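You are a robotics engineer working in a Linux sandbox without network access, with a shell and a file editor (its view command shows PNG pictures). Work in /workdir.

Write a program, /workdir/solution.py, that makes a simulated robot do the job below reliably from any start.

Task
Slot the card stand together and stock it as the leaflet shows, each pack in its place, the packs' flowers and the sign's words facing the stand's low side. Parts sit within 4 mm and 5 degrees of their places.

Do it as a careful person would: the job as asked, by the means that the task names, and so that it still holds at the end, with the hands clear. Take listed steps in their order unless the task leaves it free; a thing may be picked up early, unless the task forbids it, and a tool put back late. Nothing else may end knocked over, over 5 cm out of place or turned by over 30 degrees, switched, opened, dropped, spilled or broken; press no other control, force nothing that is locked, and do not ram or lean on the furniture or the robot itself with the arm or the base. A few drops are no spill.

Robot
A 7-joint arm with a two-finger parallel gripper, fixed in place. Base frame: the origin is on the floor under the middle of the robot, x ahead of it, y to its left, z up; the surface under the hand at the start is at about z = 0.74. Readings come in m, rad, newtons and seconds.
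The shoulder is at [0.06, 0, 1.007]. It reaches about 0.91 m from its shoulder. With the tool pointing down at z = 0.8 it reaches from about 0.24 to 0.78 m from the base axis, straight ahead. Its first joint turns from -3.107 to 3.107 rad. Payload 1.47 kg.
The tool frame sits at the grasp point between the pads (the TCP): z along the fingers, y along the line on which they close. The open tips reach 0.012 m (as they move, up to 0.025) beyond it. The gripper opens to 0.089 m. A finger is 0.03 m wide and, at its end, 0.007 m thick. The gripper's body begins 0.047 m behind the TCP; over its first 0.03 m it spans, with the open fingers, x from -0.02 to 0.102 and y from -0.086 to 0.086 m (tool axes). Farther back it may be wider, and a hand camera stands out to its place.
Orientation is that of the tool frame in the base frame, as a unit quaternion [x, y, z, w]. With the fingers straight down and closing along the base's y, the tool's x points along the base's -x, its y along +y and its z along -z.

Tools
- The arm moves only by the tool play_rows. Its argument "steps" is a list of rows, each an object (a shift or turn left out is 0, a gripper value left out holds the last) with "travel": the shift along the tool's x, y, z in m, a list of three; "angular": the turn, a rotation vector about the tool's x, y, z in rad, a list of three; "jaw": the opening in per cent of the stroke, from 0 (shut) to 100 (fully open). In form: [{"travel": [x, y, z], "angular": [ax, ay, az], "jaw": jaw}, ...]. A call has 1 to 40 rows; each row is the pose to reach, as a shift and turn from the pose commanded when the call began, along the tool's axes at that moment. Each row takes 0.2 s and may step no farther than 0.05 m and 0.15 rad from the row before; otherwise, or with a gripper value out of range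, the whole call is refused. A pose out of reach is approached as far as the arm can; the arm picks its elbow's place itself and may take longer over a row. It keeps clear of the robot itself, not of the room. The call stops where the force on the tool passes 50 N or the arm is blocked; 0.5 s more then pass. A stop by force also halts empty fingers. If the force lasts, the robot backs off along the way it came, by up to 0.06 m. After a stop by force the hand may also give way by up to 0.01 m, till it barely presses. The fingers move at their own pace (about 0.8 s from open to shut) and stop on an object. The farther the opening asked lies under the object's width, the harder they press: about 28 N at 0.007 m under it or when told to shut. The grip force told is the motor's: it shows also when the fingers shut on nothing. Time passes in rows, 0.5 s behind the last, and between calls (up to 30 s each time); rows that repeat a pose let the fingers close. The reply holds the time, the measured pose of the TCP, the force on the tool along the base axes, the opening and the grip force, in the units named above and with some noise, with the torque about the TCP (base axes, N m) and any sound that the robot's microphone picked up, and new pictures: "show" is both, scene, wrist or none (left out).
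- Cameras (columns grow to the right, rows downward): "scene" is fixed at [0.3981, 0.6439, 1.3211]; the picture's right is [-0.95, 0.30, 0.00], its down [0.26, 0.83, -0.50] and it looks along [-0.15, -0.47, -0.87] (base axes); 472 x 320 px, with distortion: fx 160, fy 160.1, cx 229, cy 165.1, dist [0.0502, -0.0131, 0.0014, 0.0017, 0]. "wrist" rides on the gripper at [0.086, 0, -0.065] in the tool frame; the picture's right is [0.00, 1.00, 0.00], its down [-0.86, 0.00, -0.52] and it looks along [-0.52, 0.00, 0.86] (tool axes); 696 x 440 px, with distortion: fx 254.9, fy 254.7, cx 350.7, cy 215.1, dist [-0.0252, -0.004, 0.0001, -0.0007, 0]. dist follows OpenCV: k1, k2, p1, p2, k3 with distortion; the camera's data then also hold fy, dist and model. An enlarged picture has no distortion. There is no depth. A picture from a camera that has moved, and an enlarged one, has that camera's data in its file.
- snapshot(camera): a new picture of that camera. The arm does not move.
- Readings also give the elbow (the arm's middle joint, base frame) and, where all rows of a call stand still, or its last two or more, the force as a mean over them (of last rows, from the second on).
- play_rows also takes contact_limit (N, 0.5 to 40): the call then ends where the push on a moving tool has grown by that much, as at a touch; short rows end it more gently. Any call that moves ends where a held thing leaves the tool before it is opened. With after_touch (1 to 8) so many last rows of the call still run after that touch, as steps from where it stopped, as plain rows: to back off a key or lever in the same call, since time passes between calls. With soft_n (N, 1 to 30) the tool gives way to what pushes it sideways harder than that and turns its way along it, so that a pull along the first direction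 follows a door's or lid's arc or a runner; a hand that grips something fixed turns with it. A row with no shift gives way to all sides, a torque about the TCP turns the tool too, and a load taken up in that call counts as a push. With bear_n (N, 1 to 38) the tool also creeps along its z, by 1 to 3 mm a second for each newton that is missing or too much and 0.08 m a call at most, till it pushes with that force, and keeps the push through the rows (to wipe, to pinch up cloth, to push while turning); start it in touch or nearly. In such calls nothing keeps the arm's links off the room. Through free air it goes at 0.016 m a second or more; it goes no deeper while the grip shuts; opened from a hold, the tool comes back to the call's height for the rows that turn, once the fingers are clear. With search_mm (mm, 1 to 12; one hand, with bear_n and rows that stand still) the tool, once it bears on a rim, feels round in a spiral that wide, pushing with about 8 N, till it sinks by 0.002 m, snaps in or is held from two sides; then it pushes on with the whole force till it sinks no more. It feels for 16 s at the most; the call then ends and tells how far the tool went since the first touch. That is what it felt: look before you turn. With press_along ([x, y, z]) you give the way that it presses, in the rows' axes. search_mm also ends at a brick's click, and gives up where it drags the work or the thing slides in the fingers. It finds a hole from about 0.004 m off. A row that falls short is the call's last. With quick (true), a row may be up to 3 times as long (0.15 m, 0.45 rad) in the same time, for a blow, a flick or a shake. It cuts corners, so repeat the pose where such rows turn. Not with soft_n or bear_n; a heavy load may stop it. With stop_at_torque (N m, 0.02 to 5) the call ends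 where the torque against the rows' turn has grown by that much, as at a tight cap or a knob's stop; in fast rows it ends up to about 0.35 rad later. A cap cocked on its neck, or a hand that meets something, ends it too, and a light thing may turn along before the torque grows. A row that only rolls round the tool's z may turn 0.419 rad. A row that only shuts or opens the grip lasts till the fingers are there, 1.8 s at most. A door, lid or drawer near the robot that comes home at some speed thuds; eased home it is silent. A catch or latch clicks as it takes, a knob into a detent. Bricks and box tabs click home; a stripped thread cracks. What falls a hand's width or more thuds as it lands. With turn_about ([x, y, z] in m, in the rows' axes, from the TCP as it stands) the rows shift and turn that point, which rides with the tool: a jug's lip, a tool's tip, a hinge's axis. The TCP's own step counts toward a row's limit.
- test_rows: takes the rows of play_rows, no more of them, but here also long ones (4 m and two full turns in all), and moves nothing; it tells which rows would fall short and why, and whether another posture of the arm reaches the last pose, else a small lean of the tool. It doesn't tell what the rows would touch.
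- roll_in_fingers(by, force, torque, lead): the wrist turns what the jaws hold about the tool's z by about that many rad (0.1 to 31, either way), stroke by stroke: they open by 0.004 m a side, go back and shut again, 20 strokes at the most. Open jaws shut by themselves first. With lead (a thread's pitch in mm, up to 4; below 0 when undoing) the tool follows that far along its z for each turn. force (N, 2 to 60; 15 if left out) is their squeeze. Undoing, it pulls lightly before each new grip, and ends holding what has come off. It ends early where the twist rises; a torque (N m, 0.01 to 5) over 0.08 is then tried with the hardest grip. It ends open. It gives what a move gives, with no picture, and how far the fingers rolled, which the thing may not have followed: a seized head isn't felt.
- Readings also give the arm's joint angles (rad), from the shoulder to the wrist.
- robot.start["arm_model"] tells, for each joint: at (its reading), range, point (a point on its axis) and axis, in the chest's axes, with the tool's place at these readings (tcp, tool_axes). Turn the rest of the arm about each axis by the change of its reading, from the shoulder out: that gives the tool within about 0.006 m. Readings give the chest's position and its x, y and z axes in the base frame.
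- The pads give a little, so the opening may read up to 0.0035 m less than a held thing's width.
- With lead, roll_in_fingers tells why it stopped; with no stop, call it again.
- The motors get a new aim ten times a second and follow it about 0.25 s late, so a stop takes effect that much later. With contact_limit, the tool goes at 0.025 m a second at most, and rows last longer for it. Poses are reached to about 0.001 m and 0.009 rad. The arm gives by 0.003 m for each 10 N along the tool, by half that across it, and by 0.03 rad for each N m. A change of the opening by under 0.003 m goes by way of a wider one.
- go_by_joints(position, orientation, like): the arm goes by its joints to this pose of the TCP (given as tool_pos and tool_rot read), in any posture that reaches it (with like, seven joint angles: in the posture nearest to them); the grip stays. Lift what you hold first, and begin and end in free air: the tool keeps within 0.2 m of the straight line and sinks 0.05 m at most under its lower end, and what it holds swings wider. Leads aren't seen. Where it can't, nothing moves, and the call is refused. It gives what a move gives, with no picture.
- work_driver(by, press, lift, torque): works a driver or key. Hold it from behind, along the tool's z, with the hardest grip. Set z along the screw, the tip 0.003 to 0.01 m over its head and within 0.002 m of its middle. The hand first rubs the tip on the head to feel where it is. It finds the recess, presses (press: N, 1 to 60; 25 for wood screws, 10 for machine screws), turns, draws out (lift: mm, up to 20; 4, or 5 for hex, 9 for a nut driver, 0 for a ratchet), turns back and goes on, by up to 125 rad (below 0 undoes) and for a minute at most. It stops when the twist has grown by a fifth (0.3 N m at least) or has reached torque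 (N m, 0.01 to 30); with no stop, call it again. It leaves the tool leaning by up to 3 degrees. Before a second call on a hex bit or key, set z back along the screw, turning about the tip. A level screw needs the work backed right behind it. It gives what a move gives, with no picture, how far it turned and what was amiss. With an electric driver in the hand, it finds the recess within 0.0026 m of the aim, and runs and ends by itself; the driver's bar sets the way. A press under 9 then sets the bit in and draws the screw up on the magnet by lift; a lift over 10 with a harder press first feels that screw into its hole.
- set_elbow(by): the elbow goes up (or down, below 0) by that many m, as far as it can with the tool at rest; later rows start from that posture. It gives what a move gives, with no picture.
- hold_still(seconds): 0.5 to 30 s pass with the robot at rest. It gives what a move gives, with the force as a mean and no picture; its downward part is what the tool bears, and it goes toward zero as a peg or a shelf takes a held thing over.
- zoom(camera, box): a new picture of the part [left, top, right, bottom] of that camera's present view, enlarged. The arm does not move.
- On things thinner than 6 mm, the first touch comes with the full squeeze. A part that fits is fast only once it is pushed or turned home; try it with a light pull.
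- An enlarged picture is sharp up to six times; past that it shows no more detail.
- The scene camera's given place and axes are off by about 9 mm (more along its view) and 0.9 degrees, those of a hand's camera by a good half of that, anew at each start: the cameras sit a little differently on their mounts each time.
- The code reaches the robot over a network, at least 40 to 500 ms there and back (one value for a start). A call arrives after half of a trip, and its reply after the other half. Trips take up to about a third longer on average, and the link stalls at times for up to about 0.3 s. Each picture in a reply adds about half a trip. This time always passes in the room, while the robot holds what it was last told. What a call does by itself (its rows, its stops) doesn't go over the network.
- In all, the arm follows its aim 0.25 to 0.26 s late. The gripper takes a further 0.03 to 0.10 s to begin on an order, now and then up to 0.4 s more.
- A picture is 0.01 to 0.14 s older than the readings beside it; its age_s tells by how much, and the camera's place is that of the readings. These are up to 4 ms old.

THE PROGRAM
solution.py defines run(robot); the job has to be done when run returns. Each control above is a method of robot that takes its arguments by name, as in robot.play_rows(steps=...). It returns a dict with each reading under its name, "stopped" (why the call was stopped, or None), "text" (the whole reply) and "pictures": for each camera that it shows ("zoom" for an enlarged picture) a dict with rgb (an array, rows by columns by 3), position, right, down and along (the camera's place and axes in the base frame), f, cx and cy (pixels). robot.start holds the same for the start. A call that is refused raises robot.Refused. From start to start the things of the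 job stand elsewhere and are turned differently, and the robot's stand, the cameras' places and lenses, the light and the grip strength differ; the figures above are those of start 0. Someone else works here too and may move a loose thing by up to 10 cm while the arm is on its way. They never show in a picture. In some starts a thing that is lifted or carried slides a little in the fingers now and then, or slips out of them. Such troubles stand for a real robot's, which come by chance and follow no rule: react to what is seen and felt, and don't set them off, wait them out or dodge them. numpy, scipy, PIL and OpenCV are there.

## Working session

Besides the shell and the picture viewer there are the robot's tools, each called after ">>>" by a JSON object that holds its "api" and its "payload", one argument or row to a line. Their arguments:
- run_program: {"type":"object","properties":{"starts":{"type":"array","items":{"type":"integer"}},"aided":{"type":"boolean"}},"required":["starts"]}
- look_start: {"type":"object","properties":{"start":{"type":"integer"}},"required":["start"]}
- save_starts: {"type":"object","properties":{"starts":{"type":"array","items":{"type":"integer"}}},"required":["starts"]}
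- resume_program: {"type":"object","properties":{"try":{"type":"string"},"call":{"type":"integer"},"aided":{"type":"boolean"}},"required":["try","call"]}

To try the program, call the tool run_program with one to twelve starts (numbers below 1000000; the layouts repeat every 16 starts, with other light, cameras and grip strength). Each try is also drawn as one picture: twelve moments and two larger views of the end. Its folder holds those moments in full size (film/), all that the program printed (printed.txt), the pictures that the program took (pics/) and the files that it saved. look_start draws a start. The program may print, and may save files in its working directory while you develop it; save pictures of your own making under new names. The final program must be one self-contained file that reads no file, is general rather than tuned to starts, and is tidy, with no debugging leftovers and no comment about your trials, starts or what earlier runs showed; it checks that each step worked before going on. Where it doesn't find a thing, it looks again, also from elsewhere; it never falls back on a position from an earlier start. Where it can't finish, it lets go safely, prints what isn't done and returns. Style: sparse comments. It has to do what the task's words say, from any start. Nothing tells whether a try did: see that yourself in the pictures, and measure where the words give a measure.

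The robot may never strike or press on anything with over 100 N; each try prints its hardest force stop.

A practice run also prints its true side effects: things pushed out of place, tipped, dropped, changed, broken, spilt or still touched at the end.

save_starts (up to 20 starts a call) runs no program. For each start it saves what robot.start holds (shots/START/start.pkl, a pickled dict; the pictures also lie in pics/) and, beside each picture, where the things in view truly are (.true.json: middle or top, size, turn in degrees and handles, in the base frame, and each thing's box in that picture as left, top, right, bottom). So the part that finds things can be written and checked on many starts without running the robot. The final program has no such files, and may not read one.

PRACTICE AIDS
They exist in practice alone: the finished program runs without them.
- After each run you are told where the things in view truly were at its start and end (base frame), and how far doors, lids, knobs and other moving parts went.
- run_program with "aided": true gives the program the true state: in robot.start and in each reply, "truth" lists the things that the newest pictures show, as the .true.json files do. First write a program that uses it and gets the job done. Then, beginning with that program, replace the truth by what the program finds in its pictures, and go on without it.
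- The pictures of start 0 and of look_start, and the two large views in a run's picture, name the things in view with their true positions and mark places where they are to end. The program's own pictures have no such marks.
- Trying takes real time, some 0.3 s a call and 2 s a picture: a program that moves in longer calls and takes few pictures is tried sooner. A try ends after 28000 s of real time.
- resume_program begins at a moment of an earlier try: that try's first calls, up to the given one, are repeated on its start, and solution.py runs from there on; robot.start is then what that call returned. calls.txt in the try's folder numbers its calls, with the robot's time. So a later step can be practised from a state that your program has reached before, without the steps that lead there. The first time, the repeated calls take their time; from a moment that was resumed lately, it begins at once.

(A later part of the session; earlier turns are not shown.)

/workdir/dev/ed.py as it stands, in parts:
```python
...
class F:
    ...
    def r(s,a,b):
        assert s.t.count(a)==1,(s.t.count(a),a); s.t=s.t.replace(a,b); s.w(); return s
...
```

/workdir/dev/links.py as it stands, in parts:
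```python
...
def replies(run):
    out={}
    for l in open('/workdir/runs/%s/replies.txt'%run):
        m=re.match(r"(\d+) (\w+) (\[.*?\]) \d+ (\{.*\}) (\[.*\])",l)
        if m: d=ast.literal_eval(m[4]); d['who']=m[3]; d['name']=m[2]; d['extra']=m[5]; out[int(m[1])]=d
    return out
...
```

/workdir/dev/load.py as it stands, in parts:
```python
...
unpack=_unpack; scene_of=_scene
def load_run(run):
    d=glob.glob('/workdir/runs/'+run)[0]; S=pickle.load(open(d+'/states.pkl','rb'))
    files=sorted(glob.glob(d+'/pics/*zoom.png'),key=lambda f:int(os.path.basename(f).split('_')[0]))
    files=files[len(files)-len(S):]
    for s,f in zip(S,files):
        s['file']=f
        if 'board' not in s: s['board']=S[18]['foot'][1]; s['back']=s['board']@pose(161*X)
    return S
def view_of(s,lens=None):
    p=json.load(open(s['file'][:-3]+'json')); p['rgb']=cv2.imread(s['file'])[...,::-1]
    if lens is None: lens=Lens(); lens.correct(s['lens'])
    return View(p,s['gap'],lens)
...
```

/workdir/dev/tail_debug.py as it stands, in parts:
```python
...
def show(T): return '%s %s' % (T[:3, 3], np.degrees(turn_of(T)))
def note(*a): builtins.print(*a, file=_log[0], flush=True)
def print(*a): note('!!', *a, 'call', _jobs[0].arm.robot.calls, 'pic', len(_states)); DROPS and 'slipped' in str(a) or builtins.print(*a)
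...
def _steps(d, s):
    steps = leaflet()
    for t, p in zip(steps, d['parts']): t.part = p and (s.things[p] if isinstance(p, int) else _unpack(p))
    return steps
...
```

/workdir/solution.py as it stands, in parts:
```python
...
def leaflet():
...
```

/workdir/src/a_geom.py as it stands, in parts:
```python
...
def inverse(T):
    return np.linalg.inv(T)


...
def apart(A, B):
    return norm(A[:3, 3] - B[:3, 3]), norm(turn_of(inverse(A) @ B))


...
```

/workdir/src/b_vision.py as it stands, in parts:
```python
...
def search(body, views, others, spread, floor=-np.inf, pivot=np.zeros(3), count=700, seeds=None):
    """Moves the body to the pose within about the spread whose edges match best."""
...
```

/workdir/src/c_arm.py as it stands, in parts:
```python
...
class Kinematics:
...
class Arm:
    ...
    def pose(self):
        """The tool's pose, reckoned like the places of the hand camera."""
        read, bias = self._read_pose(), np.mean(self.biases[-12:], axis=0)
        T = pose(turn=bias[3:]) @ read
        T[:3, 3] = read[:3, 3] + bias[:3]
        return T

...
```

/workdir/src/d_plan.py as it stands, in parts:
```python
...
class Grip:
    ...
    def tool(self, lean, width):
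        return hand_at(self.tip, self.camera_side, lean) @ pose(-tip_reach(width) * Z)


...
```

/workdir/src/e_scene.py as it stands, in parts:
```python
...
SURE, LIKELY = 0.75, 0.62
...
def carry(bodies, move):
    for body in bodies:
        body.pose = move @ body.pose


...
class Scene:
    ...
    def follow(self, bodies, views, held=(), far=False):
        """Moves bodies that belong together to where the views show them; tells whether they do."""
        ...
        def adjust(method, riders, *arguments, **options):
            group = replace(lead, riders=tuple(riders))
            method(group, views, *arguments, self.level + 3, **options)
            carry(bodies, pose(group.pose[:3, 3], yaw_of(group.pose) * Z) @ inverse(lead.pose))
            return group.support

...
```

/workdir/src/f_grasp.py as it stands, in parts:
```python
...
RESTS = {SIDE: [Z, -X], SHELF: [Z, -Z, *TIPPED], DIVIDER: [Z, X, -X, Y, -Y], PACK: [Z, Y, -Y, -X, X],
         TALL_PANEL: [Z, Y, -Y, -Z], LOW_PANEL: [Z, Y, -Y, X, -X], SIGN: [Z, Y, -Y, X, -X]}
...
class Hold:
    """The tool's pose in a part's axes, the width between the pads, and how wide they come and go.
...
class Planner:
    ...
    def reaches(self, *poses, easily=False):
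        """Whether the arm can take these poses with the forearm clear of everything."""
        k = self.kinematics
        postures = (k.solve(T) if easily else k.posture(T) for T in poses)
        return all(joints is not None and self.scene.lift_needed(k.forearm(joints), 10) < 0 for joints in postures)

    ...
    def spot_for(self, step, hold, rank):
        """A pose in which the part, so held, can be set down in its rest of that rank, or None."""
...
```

```bash
cd /workdir && cat dev/ed.py && cat > /tmp/e1.py <<'E'
exec(open('/workdir/dev/ed.py').read())
F('e').r('''        seen = support > (SURE if far else LIKELY)
        if not seen:
''','''        seen = support > (SURE if far else LIKELY)
        if not seen and lead is self.foot and self.placed:  # the foot may be covered
            adjust(search, self.placed, others, spread, count=300)
            whole = adjust(fit, self.placed, others, spread)
            note('  whole', round(whole, 2), show(inverse(before) @ lead.pose))  #dbg
            seen = whole > SURE
        if not seen:
''')
F('f').r('''    def spot_for(self, step, hold, rank):''','''    def spot_for(self, step, hold, rank, margin=3):''')
F('f').r('''hold.width, hold.opening, 3)
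                        and self.reaches(tool''','''hold.width, hold.opening, margin)
                        and self.reaches(tool''')
F('g').r('''        for rank in range(len(RESTS[step.shape])):
            spot = self.planner.spot_for(step, self.hold, rank)
''','''        for rank, margin in product(range(len(RESTS[step.shape])), (3, 0.5)):
            spot = self.planner.spot_for(step, self.hold, rank, margin)
''')
E
python3 /tmp/e1.py; cat dev/build.sh; sed -n 1,200p dev/tail_debug.py
```

```text
import re
class F:
    def __init__(s,n):
        import glob
        s.p=glob.glob('/workdir/src/%s*.py'%n)[0]; s.t=open(s.p).read()
    def r(s,a,b):
        assert s.t.count(a)==1,(s.t.count(a),a); s.t=s.t.replace(a,b); s.w(); return s
    def between(s,a,b,new):
        i=s.t.index(a); j=s.t.index(b,i+1) if b else len(s.t); s.t=s.t[:i]+new+s.t[j:]; s.w(); return s
    def w(s): open(s.p,'w').write(s.t)
#!/bin/bash
cd /workdir
if [ "$1" = final ]; then cat src/[a-z]_*.py | grep -v '#dbg$' > solution.py
else cat src/[a-z]_*.py dev/tail_debug.py > solution.py; [ -n "$1" ] && echo "$1" >> solution.py; fi
python3 -c "exec(open('/workdir/solution.py').read())"


# ---- development harness
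import builtins, pickle, time, traceback, base64, zlib
np.set_printoptions(precision=2, suppress=True, linewidth=200, legacy='1.25')
_log, _jobs, _states, RESUME, UNTIL, DROPS, _arm, _skipped = [], [], [], None, None, None, [], []
_SH = {s.name: s for s in (FOOT, SIDE, SHELF, TALL_PANEL, LOW_PANEL, DIVIDER, PACK, SIGN)}
def show(T): return '%s %s' % (T[:3, 3], np.degrees(turn_of(T)))
def note(*a): builtins.print(*a, file=_log[0], flush=True)
def print(*a): note('!!', *a, 'call', _jobs[0].arm.robot.calls, 'pic', len(_states)); DROPS and 'slipped' in str(a) or builtins.print(*a)
def _pack(b):
    s = b.shape
    return (s.name, b.pose.copy(), b.colour, b.support)
def _unpack(b): return Body(_SH[b[0]], b[1].copy(), b[2], b[3])
def _state(j):
    s, a = j.scene, j.arm
    d = dict(call=a.robot.calls, gap=a.gap, lens=a.lens.error.copy(), truth=a.robot.truth, biases=list(a.biases[-12:]), step=(j.open_steps() + [j.steps[-1]])[0].name,
             held=j.held and _pack(j.held), in_hand=j.held and inverse(j.hold.tool), kin=dict(a.kinematics.__dict__), cam={k: a.camera[k] for k in ('f', 'cx', 'cy')})
    if s:
        d.update(foot=_pack(s.foot), board=s.board.pose, back=s.back_edge, cast=s.cast, **{k: [_pack(b) for b in getattr(s, k)] for k in ('loose', 'placed')},
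                 parts=[t.part and (s.things.index(t.part) if t.part in s.things else _pack(t.part)) for t in j.steps])
    return d
def _scene(d):
    s = Scene(_unpack(d['foot'])); s.board.pose = d['board']; s.back_edge = d['back']; s.cast = d.get('cast', 0j); s.racks = [Body(r, d['board']) for r in RACKS]
    for k in ('loose', 'placed'): setattr(s, k, [_unpack(b) for b in d[k]])
    return s
def _steps(d, s):
    steps = leaflet()
    for t, p in zip(steps, d['parts']): t.part = p and (s.things[p] if isinstance(p, int) else _unpack(p))
    return steps
_run, _init, _picture, _complete, _set_up = run, Job.__init__, Arm.picture, Job.complete, Job.set_up
def _job_init(self, robot):
    _jobs.append(self)
    if not RESUME: return _init(self, robot)
    d = pickle.loads(zlib.decompress(base64.b64decode(RESUME)))
    a = self.arm = Arm.__new__(Arm); a.robot, a.reply, a.lens, a.biases = robot, robot.start, Lens(), d['biases']
    a.lens.correct(d['lens']); a.camera = dict(d['cam'], rgb=np.zeros((440, 696, 3)))
    a.kinematics = self.kinematics = Kinematics.__new__(Kinematics); a.kinematics.__dict__ = d['kin']
    a.reply = robot.hold_still(seconds=0.5); a.aim = a.pose
    self.scene = _scene(d); self.planner = Planner(self.scene, a.kinematics); self.steps = _steps(d, self.scene)
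    self.held = self.hold = self.held_for = self.watch = None
    Job.set_up = lambda self: None
def _new_picture(self, *a, **k):
    v = _picture(self, *a, **k); j = _jobs[0]
    _states.append(dict(_state(j), who=[f.name for f in traceback.extract_stack()[-5:-1]]))
    if j.held and self.robot.truth and _states[-1]['who'][-1] in ('close_up', 'measure_in_hand'):
        T = v.tool @ inverse(j.hold.tool); m = apply(T, j.held.shape.middle)
        t = min(self.robot.truth, key=lambda t: norm(np.array(t['centre']) * 1000 - m))
        off = (np.array(t['centre']) * 1000 - m + np.mean(self.biases, 0)[:3]) @ T[:3, :3]
        if 2 < norm(off) < 30: note('    TRUE SLIP', t['name'], off, t.get('tilt'))
    return v
def _new_complete(self, step):
    if step.name == UNTIL: raise Setback('until')
    try: _complete(self, step)
    except Setback as e:
        if not DROPS or step.shape in (SIDE, SHELF) or self.held: raise
        print('SKIPPED', step.name); _skipped.append(step.name)
    pickle.dump(_states, open('states.pkl', 'wb'))
_insert, _open = Job.insert, Job.open_steps
def _new_insert(self, step):
    r = self.arm.robot.random
    if not step.misses and r.random() < FAKE.get(step.shape.name, 0):
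        off = (r.choice([0, 0, 3.0]), 0, -r.uniform(15, 24)); note('FAKE', off)
        self.move(shifted(self.arm.aim, 30 * Z)); self.hold.tool = pose(off) @ self.hold.tool
        raise Setback('fake slide')
    if DROPS and not step.misses and r.random() < DROPS.get(step.shape.name, 0): _arm[:] = [r.random(), self.hold.width]
    try: _insert(self, step)
    finally: _arm.clear()
Job.insert, Job.open_steps = _new_insert, lambda self: [s for s in _open(self) if s.name not in _skipped]
Job.__init__, Arm.picture, Job.complete = _job_init, _new_picture, _new_complete
class _Cap(BaseException): pass
_t0, CAP, FAKE = time.time(), 5400, {}
class _Spy:
    def __init__(s, r): s.r, s.calls, s.truth, s.start, s.Refused, s.f = r, 0, None, r.start, r.Refused, open('replies.txt', 'w'); s.random = np.random.default_rng(int(r.start['pictures']['wrist']['rgb'].sum()) if 'wrist' in r.start.get('pictures', ()) else 0)
    def __getattr__(s, n):
        def call(**k):
            if _arm and n == 'play_rows' and len(k['steps']) > 5:
                i = int(_arm[0] * (len(k['steps']) - 3)); rows = k['steps'][:i + 2]
                for row in rows[i:]: row['jaw'] = (_arm[1] + 5) / 0.889
                note('INJECT', i, len(k['steps'])); _arm.clear(); call(steps=rows)
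                return dict(call(steps=[{'jaw': 0}]), stopped='left the tool')
            s.calls += 1
            if time.time() - _t0 > CAP: raise _Cap()
            try: r = getattr(s.r, n)(**k)
            except s.Refused as e:
                builtins.print(s.calls, n, 'REFUSED', e, file=s.f, flush=True); note('REFUSED', n, e); raise
            s.truth = r.get('truth')
            builtins.print(s.calls, n, [f.name for f in traceback.extract_stack()[-5:-1] if f.name != 'move'], len(k.get('steps', ())), {q: r.get(q) for q in ('clock', 'tool_pos', 'force', 'finger_gap', 'grip_force', 'joint angles', 'stopped')},
                           [l for l in r['text'].split('\n') if 'sound' in l.lower() or 'hear' in l.lower() or 'short' in l.lower()], file=s.f, flush=True)
            return r
        return call
def run(robot):
    _log.append(open('log.txt', 'w')); t = time.time()
    try: _run(_Spy(robot))
    except _Cap: builtins.print('CAPPED')
    except Exception:
        note(traceback.format_exc()); builtins.print(traceback.format_exc()[-400:])
    builtins.print('real', round(time.time() - t), 'cpu', round(time.process_time()))
    pickle.dump(_states, open('states.pkl', 'wb'))
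```

```bash
cd /workdir && ls dev; cat > /tmp/f2.py <<'E'
exec(open('/workdir/dev/load.py').read())
note=lambda *a:None
for run,pics in (('042_start256',(74,75,(75,76,77))),('042_start252',(144,145,(145,146,147))),('042_start422',(136,137))):
    S=load_run(run)
    for i in pics:
        far=isinstance(i,tuple); I=i if far else (i,)
        s=S[I[0]]; V=[view_of(S[k]) for k in I]; out=[]
        for d in ((0,0),(3,2),(8,0),(0,12),(0,30),(27,0),(-30,0),(60,20)):
            sc=scene_of(s); T0=sc.foot.pose; held=[]
            if s['held']: h=unpack(s['held']); h.pose=V[0].tool@s['in_hand']; held=[h]
            carry(sc.stand, sc.foot.pose@pose((*d,0))@inverse(sc.foot.pose))
            ok=sc.follow(sc.stand,V,held,far=far)
            out.append('%s %.1f'%('Y' if ok else 'n',apart(T0,sc.foot.pose)[0]))
        print(run,i,out)
S=load_run('042_start244'); s=S[155]; sc=scene_of(s); st=_steps(s,sc); step=[t for t in st if t.name=='middle divider'][0]
k=Kinematics.__new__(Kinematics); k.__dict__=s['kin']; P=Planner(sc,k)
hold=Hold(inverse(s['in_hand']),6,18)
for rank,m in product(range(5),(3,.5)):
    T=P.spot_for(step,hold,rank,m); print(rank,m,T is not None and show(inverse(sc.foot.pose)@T))
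E
time python3 /tmp/f2.py
```

```text
build.sh
cal0.py
clr.py
ed.py
final_v1.py
gs.py
lay.py
lg.sh
lib0.py
links.py
load.py
meas.py
mont.py
p.py
pairs.py
pics.py
plan_test.py
rep.sh
replay_survey.py
scoops.py
slip.py
sum.py
t.py
tail_debug.py
tail_exp.py
tail_stand.py
tail_stat.py
tail_survey.py
tidy.py
truth.py
watch_test.py
042_start256 74 ['Y 0.7', 'Y 0.7', 'Y 0.7', 'n 12.0', 'n 30.0', 'n 27.0', 'n 30.0', 'n 63.2']
042_start256 75 ['Y 0.6', 'Y 0.5', 'n 8.0', 'n 12.0', 'n 30.0', 'Y 25.2', 'n 30.0', 'n 63.2']
042_start256 (75, 76, 77) ['Y 0.4', 'Y 0.4', 'Y 0.4', 'Y 0.4', 'Y 0.4', 'Y 0.4', 'Y 0.4', 'Y 0.4']
042_start252 144 ['Y 0.3', 'Y 0.4', 'Y 0.3', 'n 12.0', 'n 30.0', 'n 27.0', 'n 30.0', 'n 63.2']
042_start252 145 ['Y 0.2', 'Y 0.3', 'n 8.0', 'n 12.0', 'n 30.0', 'n 27.0', 'n 30.0', 'n 63.2']
042_start252 (145, 146, 147) ['Y 0.6', 'Y 0.6', 'Y 0.6', 'Y 0.5', 'n 30.0', 'Y 0.6', 'Y 0.5', 'Y 0.6']
042_start422 136 ['Y 0.6', 'Y 1.5', 'Y 0.6', 'Y 1.3', 'Y 24.2', 'Y 27.0', 'n 30.0', 'n 63.2']
042_start422 137 ['Y 0.5', 'Y 0.9', 'Y 0.4', 'Y 1.0', 'n 30.0', 'Y 27.0', 'Y 41.8', 'n 63.2']
0 3 False
0 0.5 False
1 3 False
1 0.5 [ -80.14 -181.14    8.  ] [127.08  -0.44 127.08]
2 3 False
2 0.5 False
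3 3 False
3 0.5 False
4 3 False
4 0.5 False
real	1m30.071s
user	1m22.280s
sys	0m7.760s
```

```bash
cd /workdir && cat > /tmp/e2.py <<'E'
exec(open('/workdir/dev/ed.py').read())
F('e').r('''        if not seen and lead is self.foot and self.placed:  # the foot may be covered''','''        if not seen and lead is self.foot and support > 0.25:  # something may lie on the foot''')
E
python3 /tmp/e2.py; cat dev/t.py | head -30; grep -ln RESUME dev/* /tmp/*.py /tmp/*.sh 2>/dev/null; sed -n 222,226p runs/042_start256/calls.txt; grep -n "^22[2-5] " runs/042_start256/replies.txt | cut -c1-150
```

```text
from gs import *
import functools, gs
gs.hand_points=functools.lru_cache(hand_points)
def area(shape,G,gap):
    x,z=np.meshgrid(np.arange(-14.5,15),np.arange(-30,0)+.5); P=np.stack([x.ravel(),0*x.ravel(),z.ravel()+tip_reach(gap)],1)
    return int((shape.distance(apply(G,P))<0).sum())
for name,k,sh,ys,zs,ls,ub in (('low',9,LOW_PANEL,[0,20,40],range(42,56,2),range(0,31,10),[(12,2),(14,2),(14,2.5),(17,0),(17,3)]),('sign',19,SIGN,range(50,68,2),range(28,42,2),range(20,56,5),[(7,2.5),(9,3),(11,4)])):
  for up,bow in ub:
    R=[]
    for y in ys:
        for z in zs:
            for l in ls:
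                G=grip((0,y,z),-Y,l,4); a=area(sh,G,4)
                if a>=150: R.append((clear(k,pose(turn=-Y*np.radians(bow))@G,7.,up),a,y,z,l))
    R.sort(reverse=True); best=0; o=[]
    for r in R:
        if r[1]>best+20 and r[0][0]>0.4: o.append(r); best=r[1]
    print(name,up,bow,o)
dev/tail_debug.py
/tmp/e8.py
222 443.1 s play_rows
223 444.3 s play_rows
224 445.7 s play_rows
225 446.1 s zoom
226 447.4 s play_rows
222:222 play_rows ['approach', 'call'] 13 {'clock': 443.1, 'tool_pos': [0.4108, 0.3539, 1.0303], 'force': [0.1, 0.0, -0.8], 'finger_gap': 0.008, 'grip
223:223 play_rows ['approach', 'call'] 1 {'clock': 444.3, 'tool_pos': [0.4107, 0.3542, 1.0301], 'force': [0.4, -0.7, 0.3], 'finger_gap': 0.0001, 'grip
224:224 play_rows ['complete', 'recover'] 3 {'clock': 445.7, 'tool_pos': [0.4107, 0.3542, 1.0301], 'force': [0.4, -0.1, 0.2], 'finger_gap': 0.0001, 'g
225:225 zoom ['recover', 'find_stand', '_new_picture', 'picture'] 0 {'clock': None, 'tool_pos': None, 'force': None, 'finger_gap': None, 'grip_force':
```

```bash
cd /workdir && cat > dev/resume.py <<'E'
# usage: resume.py RUN PIC ["extra line"] -> builds solution.py resuming from the state saved with that picture
import sys,pickle,zlib,base64,subprocess
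S=pickle.load(open('/workdir/runs/%s/states.pkl'%sys.argv[1],'rb')); s=dict(S[int(sys.argv[2])]); s['truth']=None
line='RESUME=%r; %s'%(base64.b64encode(zlib.compress(pickle.dumps(s))).decode(), sys.argv[3] if len(sys.argv)>3 else 'pass')
subprocess.run(['/workdir/dev/build.sh',line]); print('call',s['call'],s['step'],'held',s['held'] and s['held'][0])
E
python3 dev/resume.py 042_start256 74 "UNTIL='middle tall panel'"; python3 -c "
exec(open('/workdir/dev/load.py').read()); print([s.name for s in leaflet()])"
```

```text
call 225 front tall panel held None
['left side', 'right side', 'front shelf', 'middle shelf', 'back shelf', 'front tall panel', 'middle tall panel', 'back tall panel', 'low panel', 'front divider', 'middle divider', 'back divider', 'pink pack', 'green pack', 'yellow pack', 'blue pack', 'purple pack', 'orange pack', 'sign']
```

>>> {"api": "resume_program", "payload": {
  "try": "042_start256",
  "call": 224,
  "aided": true
}}

```text
start 256: the program ran to its end; ended at 449 s after 3 calls; force stops 0; side effects: none; picture: runs/043_start256/film.png
truly, at the start (base frame, m): stepped side middle [0.571, 0.313, 0.819], turned 45.0 degrees; stepped side middle [0.603, 0.281, 0.819], turned -135.0 degrees; low panel middle [0.226, 0.58, 0.782], turned -45.0 degrees; tall panel middle [0.252, 0.606, 0.797], turned -45.0 degrees; tall panel middle [0.279, 0.632, 0.797], turned -45.0 degrees; tall panel middle [0.305, 0.658, 0.797], turned -45.0 degrees; stand shelf middle [0.189, 0.542, 0.761], turned -44.0 degrees; divider middle [0.429, 0.174, 0.782], turned 45.0 degrees; stand shelf middle [0.156, 0.51, 0.761], turned -47.0 degrees; divider middle [0.46, 0.142, 0.782], turned 45.0 degrees; stand shelf middle [0.124, 0.477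, 0.761], turned -44.0 degrees; divider middle [0.492, 0.11, 0.782], turned 45.0 degrees; pink card pack middle [0.721, 0.159, 0.804], turned -45.0 degrees; green card pack middle [0.692, 0.265, 0.804], turned -45.0 degrees; yellow card pack middle [0.682, 0.12, 0.804], turned -45.0 degrees; blue card pack middle [0.759, 0.198, 0.804], turned -45.0 degrees
truly, at the end (base frame, m): stepped side middle [0.356, 0.432, 0.82], turned 45.0 degrees; stepped side middle [0.475, 0.314, 0.82], turned 45.0 degrees; low panel middle [0.226, 0.58, 0.782], turned -45.0 degrees; tall panel middle [0.336, 0.322, 0.766], turned -40.0 degrees; tall panel middle [0.279, 0.632, 0.797], turned -45.0 degrees; tall panel middle [0.305, 0.658, 0.797], turned -45.0 degrees; stand shelf middle [0.434, 0.392, 0.859], turned -45.0 degrees; divider middle [0.429, 0.174, 0.782], turned 45.0 degrees; stand shelf middle [0.416, 0.373, 0.829], turned -45.0 degrees; divider middle [0.46, 0.142, 0.782], turned 45.0 degrees; stand shelf middle [0.397, 0.355, 0.799], turned -45.0 degrees; divider middle [0.492, 0.11, 0.782], turned 45.0 degrees; pink card pack middle [0.721, 0.159, 0.804], turned -45.0 degrees; green card pack middle [0.692, 0.265, 0.804], turned -45.0 degrees; yellow card pack middle [0.682, 0.12, 0.804], turned -45.0 degrees; blue card pack middle [0.759, 0.198, 0.804], turned -45.0 degrees
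Stopped: 'Arm' object has no attribute 'doubt'.
Stopped: 'Arm' object has no attribute 'doubt'.
Not done: front tall panel, middle tall panel, back tall panel, low panel, front divider, middle divider, back divider, pink pack, green pack, yellow pack, blue pack, purple pack, orange pack, sign.
real 3 cpu 1
```

```bash
cd /workdir && cat src/c_arm.py
```

```text
# ---------------------------------------------------------------- the arm

class Setback(Exception):
    """A step did not work out."""


class Kinematics:
    def __init__(self, start):
        model, chest = start['arm_model'], np.array(start['chest position'])
        self.rest = np.array(model['at'])
        self.axes = unit(np.array(model['axis']))
        self.points = (np.array(model['point']) + chest) * 1000
        self.tool = frame((np.array(model['tcp']) + chest) * 1000, *model['tool_axes'])
        self.low, self.high = np.array(model['range']).T + [[0.04], [-0.04]]
        self.low[1] = -0.9  # keeps the elbow off the robot's body
        self.shoulder = self.points[0]

    def bearing(self, point):
        return np.arctan2(*(point - self.shoulder)[1::-1])

    def swing(self, T):
        """How far the camera's side is turned from pointing away from the robot."""
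        return wrap(np.arctan2(T[1, 0] + T[0, 1], T[0, 0] - T[1, 1]) - self.bearing(T[:3, 3]))

    def _forward(self, joints):
        T, axes, points = np.eye(4), [], []
        for axis, point, angle in zip(self.axes, self.points, joints - self.rest):
            axes.append(T[:3, :3] @ axis)
            points.append(apply(T, point))
            link = pose(turn=axis * angle)
            link[:3, 3] = point - link[:3, :3] @ point
            T = T @ link
        return T @ self.tool, np.array(axes), np.array(points)

    def forearm(self, joints):
        """Points under the forearm, from the wrist to the elbow."""
        elbow, wrist = self._forward(joints)[2][[3, 5]]
        dome = np.array([-Z] + [0.87 * heading(k * np.pi / 4) - 0.5 * Z for k in range(8)])
        return np.vstack([wrist + s * (elbow - wrist) + (75 + 50 * s) * dome for s in np.linspace(0, 1, 8)])

    def solve(self, T, bent_back=False):
        """Joint angles with the elbow up that reach the pose, or None."""
        joints = np.array([self.bearing(T[:3, 3]), 0.3, 0, 1.8, 0, 1.0, -self.swing(T)])
        ease, low = np.array([1, 1, 0.3, 1, 1, 1, 1]), self.low.copy()
        if bent_back:
            joints[5] = -0.6
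        else:
            low[5] = 0.3
        for _ in range(70):
            reached, axes, points = self._forward(joints)
            error = np.r_[(T - reached)[:3, 3] / 300, turn_of(T @ inverse(reached))]
            if norm(error) < 1e-3:
                return joints
            slopes = np.vstack([np.cross(axes, reached[:3, 3] - points).T / 300, axes.T]) * ease
            step = ease * (slopes.T @ np.linalg.solve(slopes @ slopes.T + 2e-3 * np.eye(6), error))
            joints = np.clip(joints + step / max(1, 2 * norm(step)), low, self.high)
        return None

    def posture(self, T):
        joints = self.solve(T)
        return self.solve(T, bent_back=True) if joints is None else joints

    def reaches(self, *poses):
        return all(self.posture(T) is not None for T in poses)

    def drawn_in(self, T):
        """The pose, shifted toward the robot as far as it takes to be within reach."""
        outward = heading(self.bearing(T[:3, 3]))
        poses = (shifted(T, -distance * outward) for distance in range(0, 200, 10))
        return next((near for near in poses if self.reaches(shifted(near, 6 * outward))), T)

    def unfolded(self, joints):
        """Poses through which the hand swings up and out as a tightly folded arm opens a little."""
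        most = np.array([0, 0.18, 0, 0.24, 0, 0, 0.2])
        return [self._forward(joints - k / 4 * np.clip(joints, -most, most))[0] for k in range(1, 5)]


class Arm:
    def __init__(self, robot):
        self.robot, self.reply = robot, robot.start
        self.kinematics = Kinematics(robot.start)
        self.lens = Lens()
        self.camera = robot.start['pictures']['wrist']
        self.biases = []
        self._view_of(self.camera)
        self.aim, self.doubt = self.pose, 1.0

    def _read_pose(self):
        return pose(np.array(self.reply['tool_pos']) * 1000,
                    Rotation.from_quat(self.reply['tool_rot']).as_rotvec())

    @property
    def pose(self):
        """The tool's pose, reckoned like the places of the hand camera."""
        read, bias = self._read_pose(), np.mean(self.biases[-12:], axis=0)
        T = pose(turn=bias[3:]) @ read
        T[:3, 3] = read[:3, 3] + bias[:3]
        return T

    @property
    def gap(self):
        return self.reply['finger_gap'] * 1000

    def _view_of(self, picture):
        view, read = View(picture, self.gap, self.lens), self._read_pose()
        self.biases.append(np.r_[(view.tool - read)[:3, 3], turn_of(view.tool @ inverse(read))])
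        return view

    def picture(self, points=None, margin=8.0):
        """An enlarged picture that takes in as many of the points as the camera does."""
        size = np.array(self.camera['rgb'].shape[1::-1])
        low, high = np.zeros(2), size
        if points is not None:
            q = apply(inverse(self.pose @ CAMERA @ self.lens.pose), points)
            depth = np.maximum(q[:, 2:], 30)
            pixels = (self.camera['cx'], self.camera['cy']) + self.camera['f'] * q[:, :2] / depth
            rim = margin * self.camera['f'] / depth
            low, high = (pixels - rim).min(0).clip(0, size), (pixels + rim).max(0).clip(0, size)
            half = np.maximum(high - low, size / 6) / 2
            middle = ((low + high) / 2).clip(half, size - half)
            low, high = middle - half, middle + half
        reply = self.robot.zoom(camera='wrist', box=[int(v) for v in (*low, *high)])
        return self._view_of(reply['pictures']['zoom'])

    def _note_aim(self, aim, drift, scatter):
        """Keeps track of the commanded pose, round which the tool's true place scatters."""
        distance, angle = apart(aim, self.pose)
        self.doubt += drift ** 2
        gain = self.doubt / (self.doubt + scatter ** 2) if distance < 8 else 1.0
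        self.doubt = gain * scatter ** 2
        self.aim = between(aim, self.pose, 0.6 if angle < 0.004 else 1.0)
        self.aim[:3, 3] = between(aim, self.pose, gain)[:3, 3]

    def move(self, *waypoints, pace=40.0, gap=None, limit=None, rest=2):
        """Passes through the poses at so many mm a row; tells whether it got to the end."""
        path = [self.aim]
        for goal in waypoints:
            count = int(max(np.divide(apart(path[-1], goal), (pace, 0.13)))) + 1
            path += [between(path[-1], goal, k / count) for k in range(1, count + 1)]
        length = apart(path[0], path[-1])[0]
        path += path[-1:] * rest
        jaw = {} if gap is None else {'jaw': float(np.clip(100 * gap / FULL_GAP, 0, 100))}
        options = {} if limit is None else {'contact_limit': limit}
        while len(path) > 1:
            back, rows = inverse(path[0]), []
            for T in path[1:41]:
                rows.append({'travel': ((back @ T)[:3, 3] / 1000).tolist(),
                             'angular': turn_of(back @ T).tolist(), **jaw})
                if norm(rows[-1]['angular']) > 2.9:
                    break
            self.reply = self.robot.play_rows(steps=rows, **options)
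            if self.reply['stopped'] or np.dot(apart(self.pose, path[len(rows)]), (1, 100)) > 12:
                passed = [between(a, b, k / 8) for a, b in zip(path, path[1:]) for k in range(9)]
                self._note_aim(min(passed, key=lambda T: np.dot(apart(T, self.pose), (1, 100))), 1, 0.5)
                return False
            path = path[len(rows):]
        if waypoints:
            self._note_aim(path[0], 0.08 + 0.002 * length, 0.45 + 0.04 * min(pace, length))
        return True

    def set_gap(self, gap):
        self.move(gap=gap, rest=2)

    def is_contorted(self):
        joints = self.kinematics.solve(self.aim)
        return joints is None or (abs(joints - self.reply['joint angles']) > [0.7] * 4 + [1.3] * 3).any()

    def raise_elbow(self):
        if abs(self.reply['joint angles'][2]) > 0.6:
            self.reply = self.robot.set_elbow(by=0.3)
            note('  elbow', self.reply['joint angles'], self.reply['stopped'], show(inverse(self.aim) @ self.pose))  #dbg

    def take_posture(self, goal):
        joints = self.kinematics.posture(goal)
        if joints is None:
            return False
        try:
            self.reply = self.robot.go_by_joints(
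                position=(goal[:3, 3] / 1000).tolist(), like=joints.tolist(),
                orientation=Rotation.from_matrix(goal[:3, :3]).as_quat().tolist())
        except self.robot.Refused:
            return False
        self._note_aim(goal, 2, 2)
        return not self.reply['stopped']

    def arc_to(self, end, up, pull):
        """Poses round the robot that keep the wrist in its range and this tool axis near upright."""
        k, begin = self.kinematics, self.aim
        tilts = [Rotation.align_vectors(T[:3, :3] @ up, Z)[0].as_rotvec() for T in (begin, end)]
        upright, last_upright = (pose(turn=-tilt) @ T for tilt, T in zip(tilts, (begin, end)))
        wrist = self.reply['joint angles'][6]
        round_base = wrap(k.bearing(end[:3, 3]) - k.bearing(begin[:3, 3]))
        spin = round_base + k.swing(end) + wrist - wrap(k.swing(begin) + wrist)
        spin += wrap(yaw_of(last_upright @ inverse(upright)) - spin)
        first = begin[:3, 3] - k.shoulder
        last = apply(pose(turn=-round_base * Z), end[:3, 3] - k.shoulder)
        count = int(max(apart(begin, end)[0] / 36, abs(spin) / 0.24)) + 1
        poses = []
        for s in np.linspace(0, 1, count + 1):
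            T = pose(turn=(1 - s) * tilts[0] + s * tilts[1]) @ pose(turn=s * spin * Z) @ upright
            scale = 1 - pull * np.sin(np.pi * s) * (X + Y)
            T[:3, 3] = k.shoulder + apply(pose(turn=s * round_base * Z), first + s * (last - first)) * scale
            poses.append(T)
        return poses
```

```bash
cd /workdir && sed -i 's/a.aim = a.pose$/a.aim = a.pose; a.doubt = 1.0/' dev/tail_debug.py && python3 dev/resume.py 042_start256 74 "UNTIL='middle tall panel'"
```

```text
call 225 front tall panel held None
```

>>> {"api": "resume_program", "payload": {
  "try": "042_start256",
  "call": 224,
  "aided": true
}}

```text
start 256: the program ran to its end; ended at 875 s after 173 calls; force stops 0; side effects: none; picture: runs/044_start256/film.png
truly, at the start (base frame, m): stepped side middle [0.571, 0.313, 0.819], turned 45.0 degrees; stepped side middle [0.603, 0.281, 0.819], turned -135.0 degrees; low panel middle [0.226, 0.58, 0.782], turned -45.0 degrees; tall panel middle [0.252, 0.606, 0.797], turned -45.0 degrees; tall panel middle [0.279, 0.632, 0.797], turned -45.0 degrees; tall panel middle [0.305, 0.658, 0.797], turned -45.0 degrees; stand shelf middle [0.189, 0.542, 0.761], turned -44.0 degrees; divider middle [0.429, 0.174, 0.782], turned 45.0 degrees; stand shelf middle [0.156, 0.51, 0.761], turned -47.0 degrees; divider middle [0.46, 0.142, 0.782], turned 45.0 degrees; stand shelf middle [0.124, 0.477, 0.761], turned -44.0 degrees; divider middle [0.492, 0.11, 0.782], turned 45.0 degrees; pink card pack middle [0.721, 0.159, 0.804], turned -45.0 degrees; green card pack middle [0.692, 0.265, 0.804], turned -45.0 degrees; yellow card pack middle [0.682, 0.12, 0.804], turned -45.0 degrees; blue card pack middle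 [0.759, 0.198, 0.804], turned -45.0 degrees
truly, at the end (base frame, m): stepped side middle [0.356, 0.432, 0.82], turned 45.0 degrees; stepped side middle [0.475, 0.313, 0.82], turned 45.0 degrees; low panel middle [0.226, 0.58, 0.782], turned -45.0 degrees; tall panel middle [0.406, 0.364, 0.816], turned 135.0 degrees; tall panel middle [0.279, 0.632, 0.797], turned -45.0 degrees; tall panel middle [0.305, 0.658, 0.797], turned -45.0 degrees; stand shelf middle [0.434, 0.391, 0.859], turned -45.0 degrees; divider middle [0.429, 0.174, 0.782], turned 45.0 degrees; stand shelf middle [0.416, 0.373, 0.829], turned -45.0 degrees; divider middle [0.46, 0.142, 0.782], turned 45.0 degrees; stand shelf middle [0.397, 0.354, 0.799], turned -45.0 degrees; divider middle [0.492, 0.11, 0.782], turned 45.0 degrees; pink card pack middle [0.721, 0.159, 0.804], turned -45.0 degrees; green card pack middle [0.692, 0.265, 0.804], turned -45.0 degrees; yellow card pack middle [0.682, 0.12, 0.804], turned -45.0 degrees; blue card pack middle [0.759, 0.198, 0.804], turned -45.0 degrees
front tall panel: something is in the way
front tall panel: the arm did not get there
front tall panel: it has slid in the fingers
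Stopped: until.
Not done: middle tall panel, back tall panel, low panel, front divider, middle divider, back divider, pink pack, green pack, yellow pack, blue pack, purple pack, orange pack, sign.
real 483 cpu 91
```

```bash
cd /workdir && cut -c1-190 runs/044_start256/log.txt | grep -v "^  foot\|^hues\|elbow" | head -90; grep -n "twins" -A4 src/a_geom.py | head -20; grep -n "^LOW_PANEL\|^TALL_PANEL" -A2 src/a_geom.py
```

```text
front tall panel 447.1 call 1
  board 0.97 [ 0.01 -0.06  0.02] [-0.    0.    0.02]
  whole 0.87 [-0.09 -0.05  0.37] [0.   0.   0.06]
  stray 0.91 [-93.16  20.14  15.81] [ 0.96 -0.03 -0.28]
  stray 0.71 [-93.26  20.26  16.04] [0.96 0.03 0.28]
  seen 0.96 [-36.02  24.95   7.37] [   3.72 -106.06    5.11]
  seen 0.94 [-36.45  24.58   7.  ] [   3.67 -106.06    5.09]
  seen 0.95 [-36.52  24.37   6.85] [   3.8  -106.09    5.11]
orient tall panel [0.954, 0.95, 0.689, 0.689]
  scoop [-0.   15.91  6.81] [40. -0. -0.]
  hold False 4 29 [ -0.   112.02  20.32] [ 58.11  58.11 -75.73] lean 49
  gap 12.4 4 [-0.9, -0.2, 3.1] [-0.5   1.56 -0.25] [-0.87 -0.02 -0.06]
  spot [ 48.42 275.59 100.83] [90.    0.15  0.15]
  down 93.8 -3 [-1.3, -0.7, -0.4] None
  feel False 34.696257501135335 [ 0.22 93.25  2.52] [0.07 0.21 0.23]
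  set [-0.99 92.97  1.44] [0.11 0.23 0.34] [0.2, -0.1, -0.3]
!! front tall panel: something is in the way call 47 pic 9
  spot [ 47.59 140.02  98.5 ] [ 69.32 -69.23 -69.23]
!! front tall panel: the arm did not get there call 51 pic 10
  spot [  5.23 139.97  98.5 ] [ 69.35 -69.18 -69.18]
  set [-0.03  2.9   0.25] [ 0.13  0.31 -0.01] [0.2, -0.2, 1.1]
  seen 0.54 [-12.38 135.73  83.02] [ 69.49 -69.43 -68.68]
  seen 0.35 [-11.54 134.87  84.1 ] [ 69.41 -69.56 -68.95]
  seen 0.33 [ -9.47 140.02  78.32] [ 69.92 -68.81 -68.63]
  board 0.83 [-0.01  0.38  0.14] [ 0.    0.   -0.04]
  stray 0.98 [-77.16 139.38  98.69] [-0. -1. -0.]
  stray 0.78 [-77.19 139.39  98.64] [-0.  1.  0.]
  stray 0.71 [-78.37 142.46  99.09] [ 0.03 -1.    0.01]
  stray 0.59 [-77.01 141.98  98.49] [0.03 1.   0.01]
  seen 0.98 [-18.5  139.44  77.69] [-69.17 -69.65  69.6 ]
  seen 0.98 [-18.51 139.45  77.76] [-69.11 -69.65  69.56]
  seen 0.98 [-18.45 139.29  77.84] [-69.2 -69.6  69.5]
orient tall panel [0.987, 0.983, 0.758, 0.758]
  hold False 4 16 [  0.   -32.56  92.11] [-100.84  100.84   41.77] lean 45
  gap 3.9 4 [-0.9, -0.2, 0.5] [0.79 0.93 0.03] [-0.12  0.26 -0.01]
  spot [ 49.24 280.31   1.34] [-0.    0.    0.03]
  down -0.3 -3 [-0.5, -0.9, 5.3] None
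  set [-0.09  0.7  -0.29] [ 0.09  0.27 -0.13] [-0.5, -0.9, 5.3]
  seen 0.91 [ 62.36 280.93 -19.88] [-0.01  0.09 -0.07]
  seen 0.96 [ 62.08 281.21 -19.31] [-0.15 -0.09 -0.12]
orient tall panel [0.982, 0.978, 0.747, 0.747]
  hold True 4.0 18.0 [ -0.   -10.59  95.71] [-113.44 -113.44  -25.15] lean 25
  gap 4.2 4.0 [-0.4, 0.5, 0.0] [ 1.33 -0.2   0.16] [ 0.17  0.03 -0.1 ]
  held 0.92 [ 0.15 -0.33 -0.1 ] [-0.09  0.   -0.07]
  stuck 62.8
  down 59.7 57 [0.4, 0.0, 3.7] None
  held 0.75 [-0.05 -0.03 -0.01] [-0.02 -0.   -0.05]
  down 59.5 57 [1.0, -0.6, 3.1] None
  watch 4 0.0
!! front tall panel: it has slid in the fingers call 130 pic 27
  spot [ 49.07 280.55   2.05] [-0.    0.    0.06]
  stuck 1.7
  down 2.0 -3 [-0.4, 0.8, 0.0] stop
  set [ 0.39 -0.11  2.12] [ 0.44 -0.22  0.01] [-0.4, 0.8, 0.0]
  seen 0.95 [ 61.47 278.13 -18.94] [0.12 0.56 0.28]
  seen 0.95 [ 62.21 278.04 -18.77] [0.01 0.01 0.16]
orient tall panel [0.959, 0.955, 0.737, 0.737]
  hold True 4.0 18.0 [ -0.   -10.59  95.71] [-113.44 -113.44  -25.15] lean 25
  gap 4.0 4.0 [-0.1, 0.0, 1.2] [ 0.29  0.37 -0.04] [-0.03 -0.05  0.23]
  watch 5 1.0
  held 0.93 [ 0.09 -0.26 -0.07] [-0.07  0.   -0.07]
  down 56.1 57 [0.2, -0.3, 0.0] None
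  watch 5 1.0
  held 0.94 [ 0.01 -0.16 -0.06] [-0.04 -0.    0.03]
  down 0.2 -3 [-1.3, -1.9, 6.7] None
  seen 0.94 [-0.77 -0.07  0.08] [-0.03  0.41  0.02]
review side 0.95 [ 0.02  0.57 -0.05] [ 0.06 -0.02  0.14] 
review side 0.95 [ 0.13 -0.7  -0.2 ] [-0.02 -0.03  0.04] 
review shelf 0.95 [-0.34 -0.29 -0.1 ] [ 0.12 -0.19  0.06] 
review shelf 0.92 [ 0.15 -0.06 -0.24] [ 0.05 -0.58 -0.12] 
review shelf 0.97 [-0.06 -0.17 -0.16] [ 0.07 -0.19  0.04] 
review tall panel 0.97 [ 0.1   0.07 -0.48] [ 0.04 -0.03 -0.  ] 
!! Stopped: until. call 172 pic 40
Traceback (most recent call last):
  File "solution.py", line 2202, in run
    stage()
    ~~~~~^^
  File "solution.py", line 2183, in work
    self.complete(step)
    ~~~~~~~~~~~~~^^^^^^
  File "solution.py", line 2260, in _new_complete
    if step.name == UNTIL: raise Setback('until')
                           ^^^^^^^^^^^^^^^^^^^^^^
<run_path>.Setback: until

!! Not done: middle tall panel, back tall panel, low panel, front divider, middle divider, back divider, pink pack, green pack, yellow pack, blue pack, purple pack, orange pack, sign. call 1
249:    def twins(self):
250-        """Its models that are turned over and yet look the same."""
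251-        return [self.flipped(flip) for flip in FLIPS[:4 if self.shape is SHELF else 1 + self.shape.symmetric]]
252-
253-    def flipped(self, flip):
203:TALL_PANEL = Shape('tall panel', 'yzx', (-2, 2), panel_outline(91))
204:LOW_PANEL = Shape('low panel', 'yzx', (-2, 2), panel_outline(61))
205-DIVIDER = Shape('divider', 'xzy', (-3, 3),
206-                mirrored([(3.5, 0), (5, 1.5), (5, 9), (9.5, 9), (9.5, 54), (5.5, 58)]))
```

```bash
cd /workdir && cat dev/rep.sh; dev/rep.sh 044_start256 34 60 | cut -c1-330
```

```text
#!/bin/bash
sed -n "$2,$3p" /workdir/runs/$1/replies.txt | sed -E "s/'(clock|tool_pos|force|finger_gap|grip_force|joint angles|stopped)': //g; s/None,? ?//g; s/[',]//g; s/play_rows/pr/; s/_new_picture picture//; s/the force on the tool changed.*got//" | cut -c1-${4:-200}
34 pr [look_at approach] 7 {528.2 [0.2827 0.196 0.8907] [-0.2 -0.2 0.2] 0.0887 0.0 [0.625 -0.478 -0.014 2.723 0.206 0.941 -1.866] } []
35 zoom [glances look_at ] 0 {} []
36 pr [travel approach] 28 {540.7 [0.2552 0.4329 0.9572] [-0.7 0.3 -1.0] 0.0286 0.1 [0.836 0.508 0.812 1.676 -0.913 1.834 1.321] } []
37 set_elbow [advance pick travel raise_elbow] 0 {542.3 [0.2552 0.433 0.9575] [0.1 0.3 -0.1] 0.0286 0.0 [1.302 0.387 0.215 1.698 -0.724 1.676 1.197] } []
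38 pr [advance pick] 30 {549.0 [0.2554 0.4334 0.8183] [-0.2 0.4 0.6] 0.0286 0.0 [1.321 0.597 0.162 1.782 -0.756 1.438 1.365] } []
39 pr [advance pick] 11 {552.0 [0.2666 0.402 0.7862] [0.0 0.4 0.0] 0.0286 0.1 [1.29 0.585 0.147 1.911 -0.792 1.332 1.421] } []
40 pr [advance pick set_gap] 2 {553.6 [0.2658 0.4023 0.7869] [-0.9 -0.2 3.1] 0.0124 27.9 [1.299 0.597 0.145 1.897 -0.792 1.354 1.424] } []
41 pr [pick draw_out] 6 {555.6 [0.2597 0.4177 0.8023] [-0.2 -2.0 1.5] 0.011 27.6 [1.312 0.6 0.154 1.834 -0.77 1.407 1.396] } []
42 pr [travel approach] 24 {564.3 [0.2712 0.5864 1.058] [-0.2 0.2 -0.7] 0.0043 26.0 [1.25 0.906 0.311 0.431 -0.483 1.953 -1.049] } []
43 pr [advance set_down] 1 {565.6 [0.2689 0.5858 1.0578] [-0.7 -0.1 -0.1] 0.0043 25.9 [1.279 0.949 0.262 0.346 -0.461 1.99 -1.072] } []
44 pr [lower_into_rack lower] 40 {566.6 [0.2695 0.5858 1.0585] [-1.3 -0.7 -0.4] 0.0043 25.9 [1.271 0.929 0.267 0.384 -0.457 1.974 -1.065] } [out of reach approached as far as the arm can: row 1 (row 1
45 pr [set_down lower_into_rack] 3 {567.9 [0.2696 0.5855 1.0589] [0.2 0.0 0.1] 0.0043 25.7 [1.271 0.93 0.271 0.377 -0.463 1.977 -1.065] } [out of reach approached as far as the arm can: row 2 (row 2: 
46 pr [set_down lower_into_rack] 31 {569.9 [0.2722 0.5859 1.0579] [0.5 -0.3 0.0] 0.0043 25.9 [1.278 0.922 0.215 0.394 -0.415 1.962 -1.075] } [out of reach approached as far as the arm can: row 6 (row 
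47 pr [set_down lower_into_rack] 4 {572.5 [0.2705 0.5856 1.0576] [0.2 -0.1 -0.3] 0.0043 26.0 [1.386 0.864 -0.213 0.506 -0.079 1.892 -1.143] } []
48 pr [complete recover] 3 {574.0 [0.2705 0.5856 1.0574] [-0.4 0.5 -0.2] 0.0043 26.1 [1.384 0.864 -0.211 0.506 -0.08 1.892 -1.143] } []
49 zoom [recover find_stand ] 0 {} []
50 pr [travel approach] 18 {580.1 [0.2705 0.5856 1.0574] [-0.1 0.5 0.1] 0.0043 25.9 [1.384 0.864 -0.211 0.506 -0.08 1.892 -1.143] } [out of reach approached as far as the arm can: row 2 (row 2: the ar
51 pr [swing_over rise] 4 {582.5 [0.2432 0.5105 1.1737] [-0.7 -1.2 0.1] 0.0043 26.0 [1.424 0.606 -0.211 0.583 -0.131 2.073 -1.173] } []
52 pr [complete recover] 3 {584.0 [0.2432 0.5108 1.174] [0.4 0.9 -0.9] 0.0043 26.3 [1.424 0.611 -0.211 0.572 -0.131 2.077 -1.173] } []
53 zoom [recover find_stand ] 0 {} []
54 pr [travel approach] 18 {592.5 [0.3052 0.4622 1.0337] [0.8 0.2 -0.2] 0.0043 26.5 [1.365 0.422 -0.431 1.299 0.216 1.712 0.166] } []
55 pr [recover set_down] 1 {593.5 [0.3051 0.4623 1.0337] [-0.1 0.0 -0.5] 0.0043 25.6 [1.365 0.422 -0.431 1.299 0.216 1.712 0.166] } []
56 pr [recover set_down] 32 {600.5 [0.3059 0.4609 0.9639] [0.2 -0.2 1.1] 0.0043 25.6 [1.368 0.424 -0.403 1.496 0.209 1.518 0.145] "stopped in row 31: "} []
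57 pr [set_down release set_gap] 2 {601.8 [0.306 0.4609 0.9638] [-0.6 0.5 -0.3] 0.0079 0.0 [1.367 0.424 -0.403 1.494 0.209 1.518 0.145] } []
58 pr [set_down release set_gap] 2 {603.3 [0.306 0.4609 0.9639] [0.3 -0.3 -0.8] 0.0289 0.1 [1.367 0.424 -0.403 1.496 0.209 1.518 0.145] } []
59 pr [set_down release] 7 {605.5 [0.3063 0.4606 1.0003] [0.0 0.1 0.2] 0.0289 0.2 [1.353 0.414 -0.398 1.403 0.201 1.616 0.157] } []
60 pr [swing_over rise] 1 {606.7 [0.3059 0.4606 1.0348] [-0.3 -0.1 0.2] 0.0289 0.1 [1.335 0.415 -0.391 1.3 0.199 1.714 0.166] } []
```

```bash
cd /workdir && sed -n '44p;50p' runs/044_start256/replies.txt | grep -o "out of reach.*" | cut -c1-500; cat > /tmp/el.py <<'E'
import glob,re,ast
for d in sorted(glob.glob('/workdir/runs/03[15]_start*')+glob.glob('/workdir/runs/042_start*')):
    try: L=open(d+'/replies.txt').read().split('\n')
    except: continue
    m=[];o=[]
    for l in L:
        g=re.search(r"'joint angles': (\[.*?\])",l)
        if g:
            j=ast.literal_eval(g.group(1)); m.append((j[3],l.split()[0],re.search(r"\[.*?\]",l).group(0)[-28:]))
            if 'out of reach' in l: o.append((l.split()[0],j[3]))
    m.sort(); print(d[-12:],[(a,b,c.split()[-1][1:-2]) for a,b,c in m[:3]],o[:6])
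E
python3 /tmp/el.py
```

```text
out of reach, approached as far as the arm can: row 1 (row 1: the arm is stretched; short by 0.004 m and 0.017 rad)']
out of reach, approached as far as the arm can: row 2 (row 2: the arm is stretched; short by 0.01 m and 0.122 rad)']
035_start416 [(0.586, '506', 'approach'), (0.744, '103', 'approach'), (0.745, '105', 'rise')] []
035_start419 [(0.311, '501', 'approach'), (0.585, '310', 'approach'), (0.607, '346', 'approach')] []
035_start420 [(0.356, '304', 'approach'), (0.508, '300', 'pick'), (0.567, '85', 'approach')] [('263', 2.588), ('304', 0.356)]
035_start421 [(0.681, '608', 'approach'), (0.681, '610', 'rise'), (0.684, '607', 'take_posture')] []
035_start422 [(0.525, '159', 'approach'), (0.578, '127', 'approach'), (0.597, '223', 'set_down')] []
035_start425 [(0.475, '490', 'approach'), (0.702, '469', 'approach'), (0.719, '583', 'take_posture')] []
035_start426 [(0.977, '574', 'approach'), (0.977, '575', 'pick'), (1.023, '530', 'approach')] []
035_start427 [(0.508, '436', 'approach'), (0.728, '576', 'approach'), (0.737, '444', 'approach')] [('436', 0.508)]
035_start428 [(0.49, '45', 'take_posture'), (0.503, '46', 'approach'), (0.565, '664', 'approach')] []
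035_start431 [(0.497, '432', 'approach'), (0.517, '413', 'approach'), (0.536, '127', 'approach')] [('504', 2.599), ('505', 2.601), ('506', 2.599), ('508', 2.599), ('509', 2.599), ('510', 2.599)]
042_start244 [(0.667, '454', 'take_posture'), (0.682, '455', 'approach'), (0.682, '457', 'rise')] []
042_start247 [(0.749, '291', 'take_posture'), (0.754, '292', 'approach'), (0.757, '629', 'approach')] []
042_start250 [(0.981, '411', 'pick'), (0.991, '410', 'approach'), (1.023, '415', 'draw_out')] []
042_start252 [(0.452, '140', 'approach'), (0.548, '45', 'take_posture'), (0.555, '46', 'approach')] []
042_start256 [(1.154, '36', 'approach'), (1.154, '473', 'rise'), (1.23, '44', 'approach')] []
042_start263 [(0.881, '507', 'take_posture'), (0.902, '510', 'rise'), (0.93, '344', 'rise')] []
042_start270 [(0.639, '276', 'take_posture'), (0.639, '277', 'approach'), (0.721, '482', 'approach')] []
042_start271 [(0.379, '250', 'approach'), (0.48, '395', 'approach'), (0.511, '637', 'take_posture')] []
042_start283 [(0.73, '589', 'approach'), (1.115, '286', 'take_posture'), (1.197, '474', 'approach')] []
042_start422 [(0.386, '99', 'pick'), (0.478, '98', 'approach'), (0.641, '102', 'draw_out')] []
```

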